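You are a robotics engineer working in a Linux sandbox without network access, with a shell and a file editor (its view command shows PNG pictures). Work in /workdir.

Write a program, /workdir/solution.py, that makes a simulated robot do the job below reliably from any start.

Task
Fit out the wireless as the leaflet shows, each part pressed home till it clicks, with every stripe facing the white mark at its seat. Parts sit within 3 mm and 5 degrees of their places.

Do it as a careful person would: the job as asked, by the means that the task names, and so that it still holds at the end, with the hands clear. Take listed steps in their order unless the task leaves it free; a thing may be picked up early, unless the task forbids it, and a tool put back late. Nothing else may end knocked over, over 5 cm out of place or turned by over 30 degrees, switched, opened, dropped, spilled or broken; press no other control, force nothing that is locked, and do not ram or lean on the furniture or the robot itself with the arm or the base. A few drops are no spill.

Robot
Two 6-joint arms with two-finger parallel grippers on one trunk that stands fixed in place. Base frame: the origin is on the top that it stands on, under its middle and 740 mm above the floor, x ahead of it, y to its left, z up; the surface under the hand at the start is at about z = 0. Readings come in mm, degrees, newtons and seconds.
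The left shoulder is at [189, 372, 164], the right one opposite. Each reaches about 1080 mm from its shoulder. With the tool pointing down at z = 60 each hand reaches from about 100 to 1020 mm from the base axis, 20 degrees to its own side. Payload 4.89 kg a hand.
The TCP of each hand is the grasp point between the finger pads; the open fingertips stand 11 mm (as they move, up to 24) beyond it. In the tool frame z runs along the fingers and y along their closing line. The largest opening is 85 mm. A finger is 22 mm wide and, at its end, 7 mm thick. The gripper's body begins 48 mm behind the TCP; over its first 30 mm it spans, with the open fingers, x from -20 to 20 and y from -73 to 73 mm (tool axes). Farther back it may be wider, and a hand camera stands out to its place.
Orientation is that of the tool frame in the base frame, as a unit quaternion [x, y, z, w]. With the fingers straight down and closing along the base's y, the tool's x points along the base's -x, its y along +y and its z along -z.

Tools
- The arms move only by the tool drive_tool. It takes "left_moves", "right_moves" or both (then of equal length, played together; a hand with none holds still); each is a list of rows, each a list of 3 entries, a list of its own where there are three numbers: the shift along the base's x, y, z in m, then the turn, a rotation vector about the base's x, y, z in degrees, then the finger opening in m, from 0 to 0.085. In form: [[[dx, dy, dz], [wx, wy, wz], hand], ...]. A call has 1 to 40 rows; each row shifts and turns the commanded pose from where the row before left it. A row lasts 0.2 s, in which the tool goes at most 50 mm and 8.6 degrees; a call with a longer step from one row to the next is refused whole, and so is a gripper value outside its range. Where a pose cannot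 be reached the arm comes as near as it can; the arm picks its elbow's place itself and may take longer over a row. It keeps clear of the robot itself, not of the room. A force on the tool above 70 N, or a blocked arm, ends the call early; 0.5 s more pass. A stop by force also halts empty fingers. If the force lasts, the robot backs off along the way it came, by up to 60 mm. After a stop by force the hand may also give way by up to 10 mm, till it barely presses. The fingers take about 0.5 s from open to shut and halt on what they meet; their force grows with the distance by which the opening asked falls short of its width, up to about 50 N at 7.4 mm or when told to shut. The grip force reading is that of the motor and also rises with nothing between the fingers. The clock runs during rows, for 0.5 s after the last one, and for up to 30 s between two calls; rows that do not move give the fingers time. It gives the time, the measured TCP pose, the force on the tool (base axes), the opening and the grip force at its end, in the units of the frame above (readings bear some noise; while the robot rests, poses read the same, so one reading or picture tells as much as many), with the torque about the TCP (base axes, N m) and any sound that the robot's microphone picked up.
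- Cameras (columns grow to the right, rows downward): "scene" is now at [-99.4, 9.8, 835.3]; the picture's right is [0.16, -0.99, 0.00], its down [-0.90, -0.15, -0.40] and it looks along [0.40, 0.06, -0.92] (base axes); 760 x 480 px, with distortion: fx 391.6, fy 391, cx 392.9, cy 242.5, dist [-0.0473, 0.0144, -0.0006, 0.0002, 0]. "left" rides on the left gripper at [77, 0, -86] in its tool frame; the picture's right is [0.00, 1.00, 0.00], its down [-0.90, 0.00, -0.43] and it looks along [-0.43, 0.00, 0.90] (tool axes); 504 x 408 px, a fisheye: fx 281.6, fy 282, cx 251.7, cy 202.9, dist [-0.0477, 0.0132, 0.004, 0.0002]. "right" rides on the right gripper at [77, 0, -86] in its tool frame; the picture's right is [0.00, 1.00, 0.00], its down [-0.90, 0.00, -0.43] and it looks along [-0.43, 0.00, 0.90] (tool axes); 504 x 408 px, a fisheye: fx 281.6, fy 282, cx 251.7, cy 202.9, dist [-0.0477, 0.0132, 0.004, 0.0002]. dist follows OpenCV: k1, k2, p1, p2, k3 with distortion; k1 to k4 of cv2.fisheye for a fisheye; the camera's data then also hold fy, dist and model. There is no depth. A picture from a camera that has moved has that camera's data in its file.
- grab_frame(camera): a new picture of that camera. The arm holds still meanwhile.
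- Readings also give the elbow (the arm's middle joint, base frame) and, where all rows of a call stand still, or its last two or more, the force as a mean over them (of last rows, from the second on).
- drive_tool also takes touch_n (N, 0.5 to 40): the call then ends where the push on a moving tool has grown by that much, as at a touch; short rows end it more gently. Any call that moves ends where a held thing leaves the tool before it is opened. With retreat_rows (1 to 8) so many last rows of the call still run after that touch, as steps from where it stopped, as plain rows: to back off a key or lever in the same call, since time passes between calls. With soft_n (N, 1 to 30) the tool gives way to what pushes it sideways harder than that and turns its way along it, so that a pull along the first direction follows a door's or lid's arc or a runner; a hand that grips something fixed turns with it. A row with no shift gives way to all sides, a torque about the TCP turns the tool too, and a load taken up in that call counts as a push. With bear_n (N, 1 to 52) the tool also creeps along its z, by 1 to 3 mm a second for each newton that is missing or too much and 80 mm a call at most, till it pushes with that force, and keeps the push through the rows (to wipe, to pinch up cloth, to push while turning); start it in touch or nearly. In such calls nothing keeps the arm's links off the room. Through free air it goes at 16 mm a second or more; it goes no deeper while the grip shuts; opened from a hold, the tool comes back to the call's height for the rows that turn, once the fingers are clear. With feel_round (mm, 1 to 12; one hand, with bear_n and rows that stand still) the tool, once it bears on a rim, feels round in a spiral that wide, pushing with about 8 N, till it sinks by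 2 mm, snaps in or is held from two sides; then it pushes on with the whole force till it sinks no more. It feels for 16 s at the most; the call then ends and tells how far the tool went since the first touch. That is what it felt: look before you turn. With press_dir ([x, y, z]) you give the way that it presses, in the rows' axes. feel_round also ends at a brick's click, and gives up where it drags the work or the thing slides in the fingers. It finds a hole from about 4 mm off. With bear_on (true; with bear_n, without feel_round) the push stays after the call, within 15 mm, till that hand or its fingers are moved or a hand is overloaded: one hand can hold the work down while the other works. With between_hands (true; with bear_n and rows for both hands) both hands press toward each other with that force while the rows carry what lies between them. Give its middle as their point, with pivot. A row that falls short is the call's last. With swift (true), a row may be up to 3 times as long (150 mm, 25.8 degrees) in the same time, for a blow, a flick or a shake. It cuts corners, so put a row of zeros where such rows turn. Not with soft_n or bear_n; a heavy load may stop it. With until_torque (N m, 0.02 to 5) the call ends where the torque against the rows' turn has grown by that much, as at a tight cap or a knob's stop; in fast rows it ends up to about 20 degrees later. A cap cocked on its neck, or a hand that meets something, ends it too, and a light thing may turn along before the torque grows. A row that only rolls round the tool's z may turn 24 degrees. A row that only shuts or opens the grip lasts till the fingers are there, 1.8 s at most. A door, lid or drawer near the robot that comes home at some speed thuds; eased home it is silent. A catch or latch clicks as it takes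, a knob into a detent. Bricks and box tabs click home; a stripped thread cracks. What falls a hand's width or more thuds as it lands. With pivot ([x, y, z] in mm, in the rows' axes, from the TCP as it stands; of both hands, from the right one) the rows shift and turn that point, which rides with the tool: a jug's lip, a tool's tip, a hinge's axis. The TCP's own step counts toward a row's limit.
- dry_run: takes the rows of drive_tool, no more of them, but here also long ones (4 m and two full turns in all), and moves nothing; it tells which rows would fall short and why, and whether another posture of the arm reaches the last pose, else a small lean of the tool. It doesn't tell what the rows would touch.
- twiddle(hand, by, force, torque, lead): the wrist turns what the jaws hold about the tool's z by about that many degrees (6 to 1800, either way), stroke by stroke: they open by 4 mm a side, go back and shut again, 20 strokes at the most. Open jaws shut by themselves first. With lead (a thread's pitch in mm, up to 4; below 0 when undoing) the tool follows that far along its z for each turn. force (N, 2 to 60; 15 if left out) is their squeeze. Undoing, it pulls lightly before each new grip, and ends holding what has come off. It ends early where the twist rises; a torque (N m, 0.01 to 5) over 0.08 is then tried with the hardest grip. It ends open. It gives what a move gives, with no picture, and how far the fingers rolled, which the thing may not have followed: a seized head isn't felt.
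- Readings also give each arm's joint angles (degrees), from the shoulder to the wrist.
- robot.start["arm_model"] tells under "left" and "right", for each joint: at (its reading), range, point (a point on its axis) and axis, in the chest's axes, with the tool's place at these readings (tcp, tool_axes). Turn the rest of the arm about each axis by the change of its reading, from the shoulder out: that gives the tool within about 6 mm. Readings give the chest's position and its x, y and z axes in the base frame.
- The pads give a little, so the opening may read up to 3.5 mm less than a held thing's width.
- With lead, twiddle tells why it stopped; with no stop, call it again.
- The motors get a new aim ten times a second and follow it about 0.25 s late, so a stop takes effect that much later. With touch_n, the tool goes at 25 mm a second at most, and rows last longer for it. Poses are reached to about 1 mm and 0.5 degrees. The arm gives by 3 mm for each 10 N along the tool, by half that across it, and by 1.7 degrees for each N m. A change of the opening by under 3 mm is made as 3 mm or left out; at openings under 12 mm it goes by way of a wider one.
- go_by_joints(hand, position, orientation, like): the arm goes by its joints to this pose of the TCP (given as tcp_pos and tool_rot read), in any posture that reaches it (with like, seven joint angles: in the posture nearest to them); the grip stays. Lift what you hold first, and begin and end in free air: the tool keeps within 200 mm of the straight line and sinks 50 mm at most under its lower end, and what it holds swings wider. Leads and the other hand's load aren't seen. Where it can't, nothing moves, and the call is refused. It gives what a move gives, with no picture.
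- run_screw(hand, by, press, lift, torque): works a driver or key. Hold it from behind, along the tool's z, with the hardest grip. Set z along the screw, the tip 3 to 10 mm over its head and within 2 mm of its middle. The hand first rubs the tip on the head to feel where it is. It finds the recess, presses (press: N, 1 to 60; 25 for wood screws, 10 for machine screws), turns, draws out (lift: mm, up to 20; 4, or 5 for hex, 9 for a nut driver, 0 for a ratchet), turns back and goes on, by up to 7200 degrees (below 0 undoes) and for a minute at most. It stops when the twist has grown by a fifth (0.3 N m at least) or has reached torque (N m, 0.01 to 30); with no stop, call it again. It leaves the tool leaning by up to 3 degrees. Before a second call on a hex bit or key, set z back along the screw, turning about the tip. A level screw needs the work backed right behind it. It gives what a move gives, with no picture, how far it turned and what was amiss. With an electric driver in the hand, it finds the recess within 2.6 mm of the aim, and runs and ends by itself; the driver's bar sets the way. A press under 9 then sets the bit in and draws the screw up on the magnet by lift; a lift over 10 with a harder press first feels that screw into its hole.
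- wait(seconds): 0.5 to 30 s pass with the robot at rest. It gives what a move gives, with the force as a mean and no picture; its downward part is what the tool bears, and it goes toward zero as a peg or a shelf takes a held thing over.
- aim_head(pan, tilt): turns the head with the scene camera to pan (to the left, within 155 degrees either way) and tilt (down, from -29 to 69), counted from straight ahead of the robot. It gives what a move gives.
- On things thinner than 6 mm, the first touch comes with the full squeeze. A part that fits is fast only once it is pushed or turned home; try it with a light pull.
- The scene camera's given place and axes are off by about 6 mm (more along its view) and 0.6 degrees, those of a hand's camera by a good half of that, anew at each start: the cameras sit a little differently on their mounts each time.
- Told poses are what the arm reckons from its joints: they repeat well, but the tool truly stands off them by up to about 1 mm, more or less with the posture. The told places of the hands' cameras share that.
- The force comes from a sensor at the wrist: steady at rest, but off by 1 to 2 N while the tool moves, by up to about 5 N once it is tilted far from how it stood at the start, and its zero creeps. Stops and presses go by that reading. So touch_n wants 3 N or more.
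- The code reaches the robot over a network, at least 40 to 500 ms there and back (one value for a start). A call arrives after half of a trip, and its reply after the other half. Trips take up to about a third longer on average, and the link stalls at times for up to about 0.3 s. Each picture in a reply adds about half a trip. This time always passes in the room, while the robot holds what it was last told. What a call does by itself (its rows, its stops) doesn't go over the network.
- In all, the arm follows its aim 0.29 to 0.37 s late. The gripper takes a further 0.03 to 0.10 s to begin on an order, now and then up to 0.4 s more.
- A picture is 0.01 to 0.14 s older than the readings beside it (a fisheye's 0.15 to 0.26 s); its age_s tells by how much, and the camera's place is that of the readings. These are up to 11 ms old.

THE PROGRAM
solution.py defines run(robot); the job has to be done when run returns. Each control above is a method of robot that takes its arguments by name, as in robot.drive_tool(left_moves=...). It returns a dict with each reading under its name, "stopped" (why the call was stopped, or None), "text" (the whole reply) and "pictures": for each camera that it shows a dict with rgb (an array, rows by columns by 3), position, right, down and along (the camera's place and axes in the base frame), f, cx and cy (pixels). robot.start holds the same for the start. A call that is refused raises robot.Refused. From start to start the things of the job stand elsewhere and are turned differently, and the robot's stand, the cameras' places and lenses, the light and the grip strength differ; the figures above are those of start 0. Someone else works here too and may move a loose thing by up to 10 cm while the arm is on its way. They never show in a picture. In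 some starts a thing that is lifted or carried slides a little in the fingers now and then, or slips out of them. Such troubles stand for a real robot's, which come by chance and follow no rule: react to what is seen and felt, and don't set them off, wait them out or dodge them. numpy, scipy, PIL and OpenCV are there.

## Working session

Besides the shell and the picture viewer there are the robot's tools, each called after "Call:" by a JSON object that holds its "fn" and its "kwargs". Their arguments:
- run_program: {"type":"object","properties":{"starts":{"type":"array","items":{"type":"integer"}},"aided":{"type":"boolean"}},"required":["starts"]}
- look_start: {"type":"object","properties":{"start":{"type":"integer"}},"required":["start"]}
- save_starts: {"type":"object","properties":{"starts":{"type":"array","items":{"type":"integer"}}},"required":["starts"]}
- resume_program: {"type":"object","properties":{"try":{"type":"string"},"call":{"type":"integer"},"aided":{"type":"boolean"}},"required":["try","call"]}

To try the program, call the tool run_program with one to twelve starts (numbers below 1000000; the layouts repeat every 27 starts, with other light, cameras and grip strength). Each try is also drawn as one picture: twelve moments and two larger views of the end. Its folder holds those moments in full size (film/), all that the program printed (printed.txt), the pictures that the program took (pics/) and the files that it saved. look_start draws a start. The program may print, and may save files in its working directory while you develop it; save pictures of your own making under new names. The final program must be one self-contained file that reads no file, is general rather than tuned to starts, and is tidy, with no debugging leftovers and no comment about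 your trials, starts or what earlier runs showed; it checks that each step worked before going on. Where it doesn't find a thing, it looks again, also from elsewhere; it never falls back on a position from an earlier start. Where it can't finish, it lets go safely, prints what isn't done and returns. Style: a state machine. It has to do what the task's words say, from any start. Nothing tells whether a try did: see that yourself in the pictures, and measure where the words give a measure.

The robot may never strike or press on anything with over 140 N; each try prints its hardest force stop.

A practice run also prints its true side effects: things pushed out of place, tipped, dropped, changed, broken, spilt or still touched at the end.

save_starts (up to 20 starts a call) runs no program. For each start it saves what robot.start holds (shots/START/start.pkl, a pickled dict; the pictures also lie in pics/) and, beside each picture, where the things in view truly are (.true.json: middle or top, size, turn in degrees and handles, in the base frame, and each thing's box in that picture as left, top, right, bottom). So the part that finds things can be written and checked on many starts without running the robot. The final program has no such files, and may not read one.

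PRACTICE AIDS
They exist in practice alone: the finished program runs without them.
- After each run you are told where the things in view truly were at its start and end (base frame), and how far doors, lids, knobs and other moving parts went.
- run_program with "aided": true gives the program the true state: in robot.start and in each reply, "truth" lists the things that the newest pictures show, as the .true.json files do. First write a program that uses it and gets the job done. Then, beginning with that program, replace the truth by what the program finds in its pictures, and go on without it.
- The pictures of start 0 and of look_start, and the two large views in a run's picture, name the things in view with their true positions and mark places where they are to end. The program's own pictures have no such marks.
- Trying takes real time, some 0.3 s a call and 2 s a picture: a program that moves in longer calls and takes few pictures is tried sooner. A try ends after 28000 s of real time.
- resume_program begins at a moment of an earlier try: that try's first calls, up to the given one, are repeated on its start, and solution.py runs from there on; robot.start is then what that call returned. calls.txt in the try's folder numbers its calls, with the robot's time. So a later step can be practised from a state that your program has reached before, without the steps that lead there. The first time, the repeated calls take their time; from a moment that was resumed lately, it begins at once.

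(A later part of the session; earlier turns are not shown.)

```bash
cd /workdir && wc -l src/* && ls dev runs
```

```text
   111 src/a_base.py
   198 src/c_arm.py
   130 src/d_camera.py
   360 src/e_motion.py
   111 src/f_sight.py
   100 src/g_case.py
   285 src/h_parts.py
   201 src/i_bench.py
   159 src/j_grips.py
   125 src/k_lookout.py
   217 src/l_hands.py
   508 src/m_job.py
  2505 total
dev:
an_dry.py
an_dry2.py
calib.pkl
camx.py
canfit.py
collect1.py
ds.py
ed.py
exp_base.py
exp_dry3.py
force_old.txt
harness.py
herr.py
holdset.pkl
holdset.py
kin0.py
mock.py
mocktest.py
poses.pkl
resurvey.py
rl.py
show.py
slides.py
stripe_set.py
summ.py
t1.py
t2.py
world.py
yerr.py

runs:
003_start9
004_start9
005_start9
006_start9
007_start36
008_start36
009_start0
009_start1
009_start2
010_start8
011_start0
011_start1
011_start2
011_start3
011_start4
011_start5
011_start6
011_start7
011_start8
012_start10
012_start11
012_start12
012_start13
012_start14
012_start15
012_start16
012_start17
012_start9
013_start18
013_start19
013_start20
013_start21
013_start22
013_start23
013_start24
013_start25
013_start26
014_start0
014_start10
014_start9
015_start10
015_start2
015_start3
015_start9
016_start3
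017_start3
018_start1
018_start4
018_start5
018_start6
018_start9
019_start0
019_start1
020_start2
020_start7
021_start27
021_start28
021_start32
021_start33
021_start34
021_start35
022_start37
022_start38
022_start39
022_start40
022_start41
022_start42
022_start43
022_start44
```

```bash
cd /workdir && cat src/l_hands.py
```

```text
# ---------------------------------------------------------------- holding a part

PADS = 14.0  # how far beyond the TCP the pads hold a part
PLAINLY, FAINTLY = 0.53, 0.42  # scores of a part's fit to pictures
SHOWN_ROLLS = np.array([-120.0, 0.0, 120.0])
SIDE_ANGLES = np.arange(-80.0, 81.0)


@dataclass
class Hold:
    """A part in a hand, with its pose in the tool's frame."""
    arm: Arm
    kind: Kind
    pose: np.ndarray
    width: float
    from_top: bool
    stripe_known: bool = False
    just_found: bool = False  # whether it has been looked at from all round since it last gave trouble

    @property
    def place(self):
        return self.arm.pose @ self.pose

    def swung(self):
        """The poses that the part may have taken by swinging between the pads and sliding in them."""
        held_at = transform(inverse(self.pose), Z * PADS)[2]
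        turns = np.array([turn(Y * angle) for angle in range(-90, 91, 10)]) @ shift(-self.pose[:3, 3]) @ self.pose
        return np.concatenate([shift(Z * depth) @ turns @ shift(-Z * (held_at + slide))
                               for depth in (PADS, PADS + 8) for slide in (-16, -8, 0, 8, 16)])

    def put(self, pose):
        self.pose, self.arm.load = pose, self.kind.balls(pose)

    def refit(self, views, slack, shifts=()):
        """Corrects the pose by views of the part in the hand, trying it shifted too. Returns how plainly they show it."""
        guesses = [self.pose] + [self.pose @ shift(by) for by in shifts]
        score, pose = best_fit(self.kind, [(view, self.arm.pose) for view in views], guesses, slack)
        print('  refit', round(score, 2))  # DEV
        if score > FAINTLY:
            self.put(pose)
        return score


def take(body, arm, kind, grip, from_top):
    """Shuts the hand on a part. Returns the hold, or None if the fingers don't stand at its width."""
    body.set_opening(arm, 0)
    if abs(arm.width - grip.width + 1) > 4:
        return None
    pose = inverse(grip.tool)
    pose[1, 3] = 0
    arm.load = kind.balls(pose)
    return Hold(arm, kind, pose, arm.width, from_top)


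def let_go(body, arm, spare):
    arm.load = NO_BALLS
    body.set_opening(arm, arm.width + spare)


def pass_on(body, hold, grips, to_top):
    """Passes the part to the other hand, which takes it with one of the grips. Returns the new hold."""
    giver, taker, kind = hold.arm, hold.arm.other, hold.kind
    for place, grip in itertools.islice(plan_pass(giver, body.bench, hold.pose, grips, taker if to_top else giver), 5):
        try:
            body.set_opening(taker, grip.opening)
            body.travel(giver, place @ inverse(hold.pose))
            body.travel(taker, place @ grip.tool @ shift(-Z * APPROACH), rest=3, keep_other=True)
            break
        except NoWay:
            continue
    else:
        raise NoWay("the hands can't meet")
    trusted, hold.just_found = hold.just_found, False
    if hold.refit([body.look(giver), body.look(taker)], (3, 3, 4, 4, 4)) < PLAINLY and not trusted:
        raise Shifted(f"the {kind.name} is not plainly seen in the hand")
    goal = hold.place @ grip.tool
    body.glide(taker, goal @ shift(-Z * 50), rest=0)
    if body.feel(taker, goal, 7):
        body.glide(taker, goal @ shift(-Z * APPROACH))
        raise Shifted("the hands touched")
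    body.settle(taker, goal)
    new = take(body, taker, kind, grip, to_top)
    if new is None:
        body.set_opening(taker, grip.opening)
        body.glide(taker, goal @ shift(-Z * APPROACH))
        raise Shifted(f"the other hand did not get the {kind.name}")
    new.stripe_known = hold.stripe_known
    let_go(body, giver, 22)
    return new


def side_sights(bench, place):
    """Lines of sight across a pose's z to its origin, with a cost for those that have no plain wood behind it."""
    target = place[:3, 3]
    sights = np.concatenate([leaning(lean, range(0, 360, 24)) for lean in (12, 28, 44, 60)])
    across = np.abs(angle_between(sights, place[:3, 2]) - 90)
    sights, across = sights[across < 28], across[across < 28]
    behind = np.stack([target + sights * ((z - target[2]) / sights[:, 2:]) for z in (0, 50)], 1)
    clutter = solid_gap(np.insert(behind, 3, 0, 2), bench.solids()[1:] + column("left") + column("right") + MAST, 50.0)
    return sights, 12 * across + 8 * (50 - np.maximum(clutter, 0))


def present(body, arm, beyond, distances):
    """Brings a hand to where it can be rolled all round, and the other camera to look at the point so far beyond it.

    Returns the rolls at which to look, the nearest first.
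    """
    bench, solids = body.bench, body.bench.solids()
    tools, costs = meeting_poses(bench, arm)
    tools = np.concatenate([[arm.pose], tools[::6] @ frame(Z * (beyond + 35), -Z)])
    q, costs, rolls = arm.reach(tools), np.append(-1000.0, costs[::6]), np.arange(-150, 151, 30)

    def rolled(posture):
        return np.column_stack([np.tile(posture[:5], (len(rolls), 1)), rolls])

    def test(batch):
        return np.array([arm.fits(rolled(q[i]), solids, 15).all() for i in batch])

    for i in itertools.islice(in_order(costs + arm.travel_cost(q), test, 200), 6):
        outer = np.concatenate([hand_balls(arm.width)[-12:], hand_balls(arm.width)[:-12:5], arm.load])
        swept = np.concatenate([arm.balls(q[i:i + 1])[0], *place_balls(tool_poses(arm.hand, rolled(q[i])), outer)])
        target = tools[i] @ shift(Z * beyond)
        sights, extras = side_sights(bench, target)
        if not len(sights):
            continue
        goals = list(itertools.islice(body.viewpoints([arm.other], target[:3, 3], distances, sights, extras, swept), 4))
        try:
            if goals and i > 0:
                body.travel(arm, tools[i])
            body.travel_to_any(goals, keep_other=True)
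            return SHOWN_ROLLS[::-1] if arm.roll > 0 else SHOWN_ROLLS
        except NoWay:
            continue
    raise NoWay("the other camera can't get a look at the part")


def find_in_hand(body, hold):
    """Finds the pose of a part that may have swung between the pads, by views from all round."""
    arm, kind, guesses, sightings = hold.arm, hold.kind, hold.swung(), []
    arm.load = np.concatenate([kind.balls(pose) for pose in guesses[2 * 19:3 * 19:2]])
    try:
        for roll in present(body, arm, PADS + 20, [220, 260]):
            body.roll(arm, roll)
            sightings.append((body.look(arm.other), arm.pose))
        score, pose = best_fit(kind, sightings, [hold.pose, *guesses], (4, 4, 6, 6, 6))
        print('  found', round(score, 2), round(angle_between(pose[:3, 2], hold.pose[:3, 2])))  # DEV
        if score < FAINTLY:
            raise Trouble(f"the {kind.name} is not seen in the hand")
        hold.pose, hold.just_found = pose, True
    finally:
        arm.load = kind.balls(hold.pose) if len(arm.load) else NO_BALLS


@dataclass
class Sighting:
    """A held part as one view shows it: its pose and the eye in the tool's frame, and the shades round its base."""
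    pose: np.ndarray
    eye: np.ndarray
    facing: float
    shades: np.ndarray


def sight_held(body, hold, roll):
    body.roll(hold.arm, roll)
    view, tool = body.look(hold.arm.other), hold.arm.pose
    guesses = [hold.pose @ shift(Z * along) for along in (0, -4, 4)]
    score, pose = best_fit(hold.kind, [(view, tool)], guesses, (3, 3, 3, 3, 3))
    print('  sight', round(score, 2))  # DEV
    if score < FAINTLY:
        raise Shifted(f"the {hold.kind.name} is not where it should be in the hand")
    facing = bearing(transform(inverse(tool @ pose), view.eye))
    return Sighting(pose, transform(inverse(tool), view.eye), facing, shade_round(view, tool @ pose, facing + SIDE_ANGLES))


def agreed_pose(kind, sightings):
    """The pose that sightings from all round agree on, and how far they differ from it at the part's foot.

    Each tells only where the axis lies across its line of sight, and all share an error of the other arm.
    """
    ends, misfits = [], []
    for height in (0.0, kind.hold):
        points = np.array([transform(each.pose, Z * height) for each in sightings])
        across = unit(np.cross(Z, np.array([each.eye for each in sightings]) - points))[:, :2]
        rows, seen = np.column_stack([across, np.ones(len(points))]), np.sum(across * points[:, :2], 1)
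        answer = np.linalg.lstsq(rows, seen, rcond=None)[0]
        ends.append(np.array([*answer[:2], np.median(points[:, 2])]))
        misfits.append(np.abs(rows @ answer - seen).max())
    return frame(ends[0], ends[1] - ends[0], sightings[0].pose[:3, 0]), misfits[0]


def measure(body, hold):
    """Finds how a part sits in the grip on its top, and where its stripe is, while the hand rolls it round."""
    arm, kind = hold.arm, hold.kind
    rolls = present(body, arm, kind.hold - foot_height(kind) - 12, [150, 180])
    sightings = [sight_held(body, hold, roll) for roll in rolls]
    hold.pose = agreed_pose(kind, sightings)[0]
    if kind.striped:
        gloss = np.median([each.shades for each in sightings], 0)
        stripes = [stripe_in(each.shades - gloss) for each in sightings]
        best = int(np.argmax([contrast for _, contrast in stripes]))
        dull = 60 + np.argmin(np.convolve(gloss, np.ones(25), "same")[60:101] + 0.02 * np.abs(np.arange(-20, 21)))
        roll = np.clip(wrap(rolls[best] + stripes[best][0] - dull), -168, 168)
        sightings.append(sight_held(body, hold, roll))
        expected = stripes[best][0] - wrap(roll - rolls[best])
        first = int(np.clip(expected - 28, 0, len(SIDE_ANGLES) - 57))
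        index, contrast = stripe_in(sightings[-1].shades[first:first + 57])
        index += first
        print('stripes', np.round(stripes, 2).tolist(), 'expected', round(expected, 1), 'seen', round(index, 1), round(contrast, 2))  # DEV
        if contrast < 0.3 or abs(index - expected) > 12:
            raise Trouble(f"the {kind.name}'s stripe was not made out")
        pose, misfit = agreed_pose(kind, sightings)
        stripe = sightings[-1].pose[:3, :3] @ heading(sightings[-1].facing + SIDE_ANGLES[0] + index)
        hold.pose, hold.stripe_known = frame(pose[:3, 3], pose[:3, 2], np.cross(pose[:3, 2], stripe)), True
        print('misfit', round(misfit, 2))  # DEV
    arm.load = kind.balls(hold.pose)
```

```bash
cd /workdir && cat src/m_job.py
```

```text
# ---------------------------------------------------------------- the job

@dataclass
class Step:
    """A part and its seat, as the leaflet shows them."""
    kind: Kind
    place: str
    foot: tuple  # where the part's foot ends, in the case's frame
    entry: float  # how far above that it first meets its seat
    fetches: Part = None  # if the step is only to bring this part nearer

    @property
    def seat(self):
        return shift(self.foot)


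def plug_step(kind, place, socket):
    return Step(kind, place, (*SOCKETS[socket], SOCKET_TOP - BASE_LOW), BASE_LOW)


STEPS = [plug_step(RED, "V1", 0), plug_step(GOLD, "V2", 1), plug_step(GREY, "V3", 2),
         plug_step(BLUE, "V5", 4), plug_step(CLEAR, "V4", 3),
         plug_step(GREEN, "LONG", 5), plug_step(ORANGE, "MEDIUM", 6),
         Step(CAN, "LONG", (*SOCKETS[5], PLATE), 67), Step(CAN, "MEDIUM", (*SOCKETS[6], PLATE), 67),
         Step(DIAL, "its shaft", (*SHAFTS[0], 54), 12),
         Step(KNOB, "VOLUME", (*SHAFTS[1], 54), 12), Step(KNOB, "TONE", (*SHAFTS[2], 54), 12)]
MOST_TROUBLES = 10  # for one step
IN_SEAT = 4.5  # a part that comes this near to its seat has surely gone in
MAYBE_IN_SEAT = 9.5  # one that is stopped up to here may have, if it has slid down in the fingers
DETENT = 1.5  # how far above its seat a part stands before the click
KEY_PLAY = 15.7  # how far a plug turns to each side in its socket before the click


class Job:
    """The state machine: each state is a method that returns the next one."""

    def __init__(self, robot):
        self.bench = Bench()
        self.body = Body(robot, self.bench)
        self.lookout = Lookout(self.body, self.bench)
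        self.bench.parts = [Part(step.kind) for step in STEPS]
        self.to_do, self.done = list(STEPS), []
        self.step = self.part = self.hold = self.arm = self.grip = None
        self.last_seen = self.seat_tool = self.free_force = self.trouble = self.stuck = None
        self.only_moving = self.surely_in = False
        self.troubles = self.searches = self.moves = self.misses = 0
        self.empty_places = []

    def run(self):
        state = self.start
        while state:
            try:
                state = state()
            except (Trouble, self.body.robot.Refused) as trouble:
                print(f"{state.__name__}: {trouble}")
                self.troubles += 1
                if isinstance(trouble, Lost):
                    self.lose_part()
                self.trouble, self.stuck = trouble, state
                state = self.finish if self.troubles > MOST_TROUBLES + 5 else self.recover

    # -- getting to know the bench

    def start(self):
        for arm in self.body.arms:
            self.bench.make_room_for(arm.balls()[0])
            self.body.glide(arm, shift(Z * (SURVEY_HEIGHT - arm.pose[2, 3])) @ arm.pose)
        return self.survey

    def survey(self):
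        bench = self.bench
        views = self.lookout.tour()
        score, (x, y, yaw) = Map(views, PLATE, WHOLE_BENCH, 5).best(CASE_PATTERN, 15, np.arange(0, 360, 8))
        if score < 0.5:
            raise Trouble("the case was not found")
        bench.case = upright([x, y, 0], yaw)
        bench.find_fixtures(views, FIXTURES[:1])
        bench.unexplored = bench.unexplored[LEAFLET in bench.fixtures:]
        views += self.lookout.calibrate()
        bench.find_fixtures(views, FIXTURES)
        bench.find_parts(views, WHOLE_BENCH, bench.parts)
        bench.unexplored = bench.unexplored[:-1]
        return self.plan_ahead

    def plan_ahead(self):
        """Seated valves may bar an arm's swing; the parts that it could then not reach are fetched first."""
        bench, arms = self.bench, self.body.arms
        for arm in arms:
            arm.find_stop([solid for step in STEPS for solid in step.kind.solids(bench.case @ step.seat)])
        for step, part in zip(STEPS, bench.parts):
            if part.pose is not None and max(arm.stop for arm in arms) > JOINT_LOW[0]:
                arm, grip = plan_pick(arms, bench, part, pick_grips(part.kind, True)) or (None, None)
                if arm and arm.reach(part.pose @ grip.tool)[0, 0] < arm.stop + 8:
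                    self.to_do.insert(0, replace(step, fetches=part))
        return self.next_step

    def next_step(self):
        if not self.to_do:
            return self.finish
        self.step = step = self.to_do.pop(0)
        self.troubles = self.searches = self.moves = self.misses = 0
        self.empty_places = []
        for arm in self.body.arms:
            arm.shunned, arm.caution = [], 0.0
        if step.kind is CAN and not step.fetches and step.place not in [coil.place for coil in self.done]:
            return self.next_step
        seat = transform(self.bench.case, step.foot)
        self.part = step.fetches or min((part for part in self.bench.loose_parts() if part.kind is step.kind),
                                        key=lambda part: part.distance(seat) + 2000 * (part.pose is None))
        self.last_seen = seat if self.part.pose is None else self.part.middle
        return self.approach

    def lose_part(self):
        if self.part.pose is not None:
            self.last_seen = self.part.middle
            self.empty_places.append(cylinder(shift(self.last_seen), -30, 30, 25))
        self.part.pose = None

    def search(self):
        """Looks for the part round where it was last seen, and after that all over the bench."""
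        bench, self.searches = self.bench, self.searches + 1
        if self.searches % 2:
            view = self.lookout.view_of(self.last_seen * [1, 1, 0], [330])
            self.check_case(view)
            bench.find_parts_near(view, self.last_seen, 230, self.empty_places)
        else:
            self.raise_hands()
            views = self.lookout.tour()
            self.lookout.find_case_again()
            bench.find_fixtures(views, FIXTURES)
            bench.find_parts(views, WHOLE_BENCH, bench.loose_parts(), self.empty_places)
            self.empty_places = []
        if self.part.pose is None and not self.searches % 2:
            raise Trouble(f"the {self.part.kind.name} was not found")
        return self.approach

    def check_case(self, view):
        """Makes sure of the case's place. Returns whether it is where it was."""
        stayed = self.lookout.case_stayed(view, self.hold.kind.solids(self.hold.place) if self.hold else ())
        if not stayed:
            self.lookout.find_case_again()
        return stayed

    # -- picking up

    @property
    def hover(self):
        """How far above its seat a part clears all that stands on the case."""
        tops = [part.seat[2, 3] + part.kind.length for part in self.bench.parts if part.seat is not None]
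        return max(tops + [SOCKET_TOP + 20]) + 32 - self.step.foot[2]

    def seatings(self, arm, held, width, any_yaw):
        """Tool poses that seat a part which is held so, and the cost of each."""
        tools = self.bench.case @ self.step.seat @ spins(range(0, 360, 10) if any_yaw else [0]) @ inverse(held)
        return tools, seat_costs(arm, self.bench, tools, width, self.hover)

    def can_seat(self, arm, grip, any_yaw):
        return np.isfinite(self.seatings(arm, inverse(grip.tool), grip.width, any_yaw)[1]).any()

    def plan_pick(self):
        """An arm and a grip that lead on to the seat, or else ones that bring the part into the open."""
        kind, arms = self.part.kind, self.body.arms
        best = partial(plan_pick, bench=self.bench, part=self.part, favoured=self.grip)
        if self.step.fetches:
            plan = None
        elif kind.lies:
            givers = [arm for arm in arms if self.can_seat(arm.other, top_grip(kind, 0), True)]
            plan = givers and best(givers, grips=pick_grips(kind, True))
        else:
            plan = best(arms, grips=pick_grips(kind, True), useful=partial(self.can_seat, any_yaw=not kind.striped))
        self.only_moving = not plan
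        for gap in (2.0, -1.5, -5.0):
            plan = plan or best(arms, grips=pick_grips(kind, False), least_gap=gap)
        if not plan:
            raise Lost(f"no grip on the {kind.name}")
        return plan

    def approach(self):
        """Brings a hand over the part, and has a close look at it."""
        body, part = self.body, self.part
        if part.pose is None:
            return self.search
        if part.kind is CAN and not part.mouth_known:
            self.lookout.find_mouth(part)
        self.arm, self.grip = self.plan_pick()
        goal = part.pose @ self.grip.tool
        body.set_opening(self.arm, self.grip.opening)
        body.travel(self.arm, goal @ shift(-Z * APPROACH), rest=3, then=goal)
        if part not in self.bench.find_parts_near(body.look(self.arm), part.middle):
            raise Lost(f"the {part.kind.name} is not where it was")
        return self.grasp

    def grasp(self):
        body, part, kind = self.body, self.part, self.part.kind
        arm, grip = self.plan_pick()
        goal = part.pose @ grip.tool
        above = goal @ shift(-Z * APPROACH)
        move, rotvec = difference(arm.pose, above)
        if arm is not self.arm or np.linalg.norm(move) > 45 or np.linalg.norm(rotvec) > 35 or kind is CAN and not part.mouth_known:
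            self.moves += 1
            if self.moves > 3:
                self.moves = 0
                raise Trouble(f"the {kind.name} is seen at another place each time")
            return self.approach
        body.set_opening(arm, grip.opening)
        body.glide(arm, above)
        body.glide(arm, goal @ shift(-Z * 45), rest=1)
        if body.feel(arm, goal, 6) and np.linalg.norm(arm.pose[:3, 3] - goal[:3, 3]) > 3:
            self.miss(arm, goal, f"a finger met something beside the {kind.name}")
        self.hold = take(body, arm, kind, grip, not kind.lies)
        if self.hold is None:
            self.miss(arm, goal, f"the fingers missed the {kind.name}")
        self.last_seen, part.pose = part.middle, None
        body.glide(arm, above, rest=3)
        if self.look_at_hold() < PLAINLY and kind.lies:
            body.glide(arm, shift(Z * 50) @ above)
            return self.find_in_hand
        return self.carry_on()

    def miss(self, arm, goal, why):
        """A grip has failed: it is not tried again, and each third time the part is looked for elsewhere."""
        arm.shunned.append(joint_angles(arm.hand, goal)[0])
        self.misses += 1
        raise Trouble(why) if self.misses % 3 else Lost(why)

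    def carry_on(self):
        """The state that comes next for a part in the hand."""
        hold = self.hold
        if self.only_moving:
            return self.lay_down
        if not hold.kind.lies:
            return self.come_over_seat
        if not hold.from_top:
            return self.pass_to_top
        return self.measure if angle_between(hold.pose[:3, 2], -Z) < 15 else self.pass_back

    def look_at_hold(self):
        """Has the hand's own camera tell how it holds the part. Returns how plainly it shows."""
        hold, view = self.hold, self.body.look(self.hold.arm)
        if hold.kind.lies:
            return hold.refit([view], (1, 1, 4, 3, 3), np.outer([-12, 12, -24, 24], Z))
        score = hold.refit([view], (1.5, 1.5, 0.7, 0.5, 0.5), np.outer([-6, 6], hold.pose[0, :3]))
        if hold.kind is DIAL:
            hold.pose = inverse(hold.arm.pose) @ dial_turned(view, hold.place)[0]
        return score

    def find_in_hand(self):
        find_in_hand(self.body, self.hold)
        return self.carry_on()

    # -- from hand to hand

    def pass_part(self, grips, to_top):
        giver = self.hold.arm
        self.hold = pass_on(self.body, self.hold, grips, to_top)
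        self.body.glide(giver, giver.pose @ shift(-Z * APPROACH), rest=1)

    def pass_to_top(self):
        """The other hand takes the part by its top; if the stripe is known, so that it can seat it."""
        hold = self.hold
        side = bearing(inverse(hold.pose)[:3, 2])
        grips = [top_grip(hold.kind, side + roll) for roll in range(0, 360, 30)]
        for grip, roll in zip(grips, range(0, 360, 30)):
            grip.cost = 4 * abs(np.cos(np.radians(roll)))
        if hold.stripe_known:
            grips = [grip for grip in grips if all(self.can_seat(hold.arm.other, replace(grip, tool=spin @ grip.tool), False)
                                                   for spin in spins((-6, 6)))]
        self.pass_part(grips, True)
        return self.measure

    def pass_back(self):
        kind = self.hold.kind
        self.pass_part([cross_grip(kind, foot_height(kind), side, flip) for side in range(0, 360, 30) for flip in (False, True)], False)
        return self.pass_to_top if self.troubles <= MOST_TROUBLES else self.lay_down

    def measure(self):
        measure(self.body, self.hold)
        return self.come_over_seat

    def lay_down(self):
        """Lays the part on free wood."""
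        body, hold, arm = self.body, self.hold, self.hold.arm
        if hold.from_top and hold.kind.lies:
            return self.pass_back
        places = itertools.islice(plan_resting(arm, self.bench, hold.kind, hold.pose), 6)
        body.travel_to_any((arm, shift(Z * APPROACH) @ place @ inverse(hold.pose)) for place in places)
        body.feel(arm, shift(-Z * (APPROACH + 6)) @ arm.pose, 4)
        yaw = bearing(hold.place[:3, 2 if hold.kind.lies else 0])
        self.part.pose, self.hold = hold.kind.resting(*hold.kind.middle(hold.place)[:2], yaw), None
        self.part.mouth_known = False
        let_go(body, arm, 16)
        body.glide(arm, arm.pose @ shift(-Z * APPROACH))
        for each in body.arms:
            each.shunned = []
        self.troubles += 1
        if self.step.fetches or self.troubles > MOST_TROUBLES:
            return self.next_step
        return self.approach

    # -- seating

    def come_over_seat(self):
        body, hold, arm = self.body, self.hold, self.hold.arm
        tools, costs = self.seatings(arm, hold.pose, hold.width, not hold.kind.striped)
        if not np.isfinite(costs).any():
            self.troubles += 1
            return self.pass_back if hold.kind.lies else self.lay_down
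        self.seat_tool = inverse(self.bench.case) @ tools[costs.argmin()]
        body.travel(arm, self.over_seat(self.hover), rest=3, then=self.over_seat(0))
        if not self.check_case(body.look(arm)):
            self.troubles += 1
            return self.come_over_seat if self.troubles <= MOST_TROUBLES else self.recover
        return self.lower

    def over_seat(self, height):
        return shift(Z * height) @ self.bench.case @ self.seat_tool

    def height_over_seat(self):
        return self.hold.arm.pose[2, 3] - self.over_seat(0)[2, 3]

    def lower(self):
        """Lowers the part by feel till it stands in its seat."""
        body, arm, name, entry = self.body, self.hold.arm, self.hold.kind.name, self.step.entry
        if body.feel(arm, self.over_seat(entry + 12), 7):
            raise Trouble(f"the {name} met something above its seat")
        body.run_rows(arm, [], rest=1)
        if not self.lookout.case_stayed(body.look(arm), self.hold.kind.solids(self.hold.place)) and self.troubles < 2:
            raise Trouble("the case is not where it was")
        body.settle(arm, self.over_seat(entry + 12))
        body.heard, self.free_force, self.surely_in = "", arm.force, False
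        for _ in range(3):
            height = self.height_over_seat()
            body.feel(arm, shift(-Z * (height + 4)) @ arm.pose, 5)
            print('touch at', round(self.height_over_seat(), 1), arm.force, body.heard)  # DEV
            if body.clicked() or not IN_SEAT < self.height_over_seat() < height - 1:
                break
        if body.clicked():
            return self.press
        return self.feel_round if self.height_over_seat() > (MAYBE_IN_SEAT if self.hold.kind.lies else IN_SEAT) else self.align

    def feel_round(self):
        """Feels for the seat round where the part has met its rim."""
        body, arm, height = self.body, self.hold.arm, self.height_over_seat()
        body.run_rows(arm, [], rest=3, bear_n=10, feel_round=6, press_dir=[0, 0, -1])
        print('felt', round(self.height_over_seat(), 1), np.round(arm.pose[:2, 3] - self.over_seat(0)[:2, 3], 1), body.heard)  # DEV
        if body.clicked():
            return self.press
        if self.height_over_seat() > MAYBE_IN_SEAT:
            raise Trouble(f"the {self.hold.kind.name} does not go in")
        self.surely_in = self.height_over_seat() < height - 5
        return self.align

    def align(self):
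        """Turns the stripe to the mark; after the click that can't be done."""
        self.surely_in |= self.height_over_seat() < IN_SEAT or self.hold.kind is CAN
        if self.hold.kind.striped:
            self.body.ease_off(self.hold.arm, self.free_force)
            self.centre_key() if self.hold.kind.plugs else self.turn_dial()
        return self.press

    def centre_key(self):
        """Feels how far the plug's key lets it turn to each side, and turns it to the middle of that play."""
        body, arm = self.body, self.hold.arm
        axis, start, solids = transform(self.bench.case, self.step.foot), arm.pose, self.bench.solids()
        axis[:2] += (arm.pose - self.over_seat(0))[:2, 3]

        def turned():
            return difference(start, arm.pose)[1][2]

        middles = []
        for way in (1, -1):
            q = joint_angles(arm.hand, shift(axis) @ spins(way * np.array([0, 7, 14, 21])) @ shift(-axis) @ start)
            if np.isnan(q).any() or np.ptp(q) > 400 or not arm.fits(q, solids, 1.0, hand_balls(arm.width)).all():
                continue
            if (body.swivel(arm, axis, 9 * way - turned(), 3.0, rest=1, until_torque=0.3)
                    and body.swivel(arm, axis, 14 * way, 0.4, rest=1, until_torque=0.3)):
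                raise Trouble(f"the {self.hold.kind.name}'s key is not in its keyway")
            middles.append(turned() - way * KEY_PLAY)
            print('key', round(turned(), 1), arm.torque[2], np.round(arm.force - self.free_force, 1))  # DEV
            self.surely_in = True
        print('keymid', round(np.mean(middles or [0.0]), 1))  # DEV
        body.swivel(arm, axis, np.mean(middles or [0.0]) - turned(), rest=3)

    def bear_on_skirt(self):
        """Takes the dial anew with the fingertips on its skirt; if it slid under the push, it would also roll."""
        body, hold, arm = self.body, self.hold, self.hold.arm
        place = hold.place
        place[2, 3] = self.step.foot[2] + DETENT
        lowest = bounds(place_balls(arm.pose, hand_balls(hold.width)))[0][0, 2]
        let_go(body, arm, 6)
        body.run_rows(arm, [(Z * (place[2, 3] + SKIRT - 1 - lowest) / 3, np.zeros(3))] * 3, rest=1)
        body.set_opening(arm, 0)
        hold.pose = inverse(arm.pose) @ place
        arm.load = hold.kind.balls(hold.pose)
        print('skirt', round(lowest - place[2, 3] - SKIRT, 1), np.round(arm.force - self.free_force, 1), body.heard)  # DEV

    def turn_dial(self):
        if self.surely_in:
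            self.bear_on_skirt()
        for _ in range(4):
            self.look_at_hold()
            off = wrap(bearing(self.bench.case[:3, 0]) - bearing(self.hold.place[:3, 0]))
            print('align', round(off, 1))  # DEV
            if abs(off) < 1.2 or self.body.clicked():
                return
            self.body.swivel(self.hold.arm, self.hold.place[:3, 3], off, rest=3)
        raise Trouble("the dial does not turn to its mark")

    def press(self):
        """Presses the part home and lets it go."""
        body, arm = self.body, self.hold.arm
        clicked = body.push_home(arm, self.free_force, 2.5)
        if not clicked and not self.surely_in:
            self.troubles += -(self.troubles + 1) % 3 * (not self.hold.kind.lies)
            raise Trouble(f"the {self.hold.kind.name} does not click")
        self.part.seat, self.hold, self.arm = self.step.seat, None, arm
        let_go(body, arm, RELEASE)
        body.glide(arm, shift(Z * 85) @ arm.pose, rest=1)
        return self.inspect if clicked else self.tamp

    def tamp(self):
        """Presses on the top of a part that stands in its seat, with the fingers shut."""
        body, arm, kind = self.body, self.arm, self.part.kind
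        tools, costs = self.seatings(arm, inverse(frame(Z * (kind.length + fingertip(0) + 12), -Z)), 0, True)
        above = tools[costs.argmin()]
        body.set_opening(arm, 0)
        body.travel(arm, shift(Z * 40) @ above)
        body.feel(arm, shift(-Z * 18) @ above, 5)
        clicked = body.push_home(arm, self.free_force, 6.0)
        body.glide(arm, shift(Z * 60) @ above)
        body.set_opening(arm, 40)
        if not clicked:
            print(f"the {kind.name} does not click")
        return self.inspect if clicked else self.next_step

    def inspect(self):
        """Looks at the seated part, from the side of its mark if that can be done."""
        kind, part = self.part.kind, self.part
        for sides in ((0, -20, 20), (-50, 50), (120, 180, 240)):
            pose = self.bench.case @ part.seat
            leans = (50, 40, 25) if kind.lies else (10, 20, 30)
            sights = np.concatenate([leaning(lean, bearing(-pose[:3, 1]) + np.array(sides)) for lean in leans])
            try:
                view = self.lookout.view_of(transform(pose, Z * min(35, kind.length)), [190, 230], sights,
                                            np.repeat([0, 300, 900], len(sides)))
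            except NoWay:
                continue
            self.check_case(view)
            pose = self.bench.case @ part.seat
            fitted, share = fit_outline(kind, [(view, WORLD)], pose, (1, 1, 3, 1, 1))
            turned = 0.0
            if kind.plugs:
                index, contrast = stripe_in(shade_round(view, fitted, -90 + np.arange(-45.0, 46)))
                turned = index - 45
            elif kind.striped:
                turned = wrap(bearing(dial_turned(view, fitted)[0][:3, 0]) - bearing(pose[:3, 0]))
            print('inspect', kind.name, round(share, 2), np.round((inverse(pose) @ fitted)[:3, 3], 1), round(turned, 1))  # DEV
            if share > 0.3:
                self.done.append(self.step)
                return self.next_step
        part.seat, self.last_seen = None, pose[:3, 3]
        raise Lost(f"the {kind.name} is not seen in its seat")

    # -- when something goes wrong, and at the end

    def raise_hands(self):
        """Draws each hand that stands low back along its fingers, or straight up from the case."""
        for arm in self.body.arms:
            if solid_gap(arm.balls()[:, ALL_LINKS:], self.bench.solids())[0] < TRANSIT_GAP:
                near_case = case_solids(self.bench.case)[0].distance(arm.pose[:3, 3] * [1, 1, 0]) < 0
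                self.body.glide(arm, shift(Z * self.hover if near_case else -arm.pose[:3, 2] * APPROACH) @ arm.pose)

    def recover(self):
        body, hold = self.body, self.hold
        body.run_rows(body.left, [], rest=2)
        if hold and not len(hold.arm.load):
            self.last_seen, self.hold, self.searches = hold.kind.middle(hold.place), None, 0
        for arm in body.arms:
            if arm.opening == 0 and not (self.hold and self.hold.arm is arm):
                let_go(body, arm, 12 if arm.width > 10 else 40)
        if self.step is None:
            return self.survey if self.troubles <= MOST_TROUBLES else self.finish
        self.raise_hands()
        if self.part.seat is not None:
            return self.next_step
        if self.hold is None:
            return self.approach if self.troubles <= MOST_TROUBLES else self.next_step
        if isinstance(self.trouble, Shifted) and self.troubles <= MOST_TROUBLES:
            return self.find_in_hand
        no_pass = isinstance(self.trouble, NoWay) and self.stuck == self.pass_to_top and not any(arm.caution for arm in body.arms)
        if self.troubles > MOST_TROUBLES or self.troubles % 3 == 0 or no_pass:
            return self.lay_down
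        if not hold.kind.lies:
            self.look_at_hold()
        return self.carry_on()

    def finish(self):
        """Takes the hands clear and tells what is not done."""
        for step in STEPS:
            if step not in self.done:
                print(f"Not done: {step.kind.name} at {step.place}")
        return None


def run(robot):
    Job(robot).run()
```

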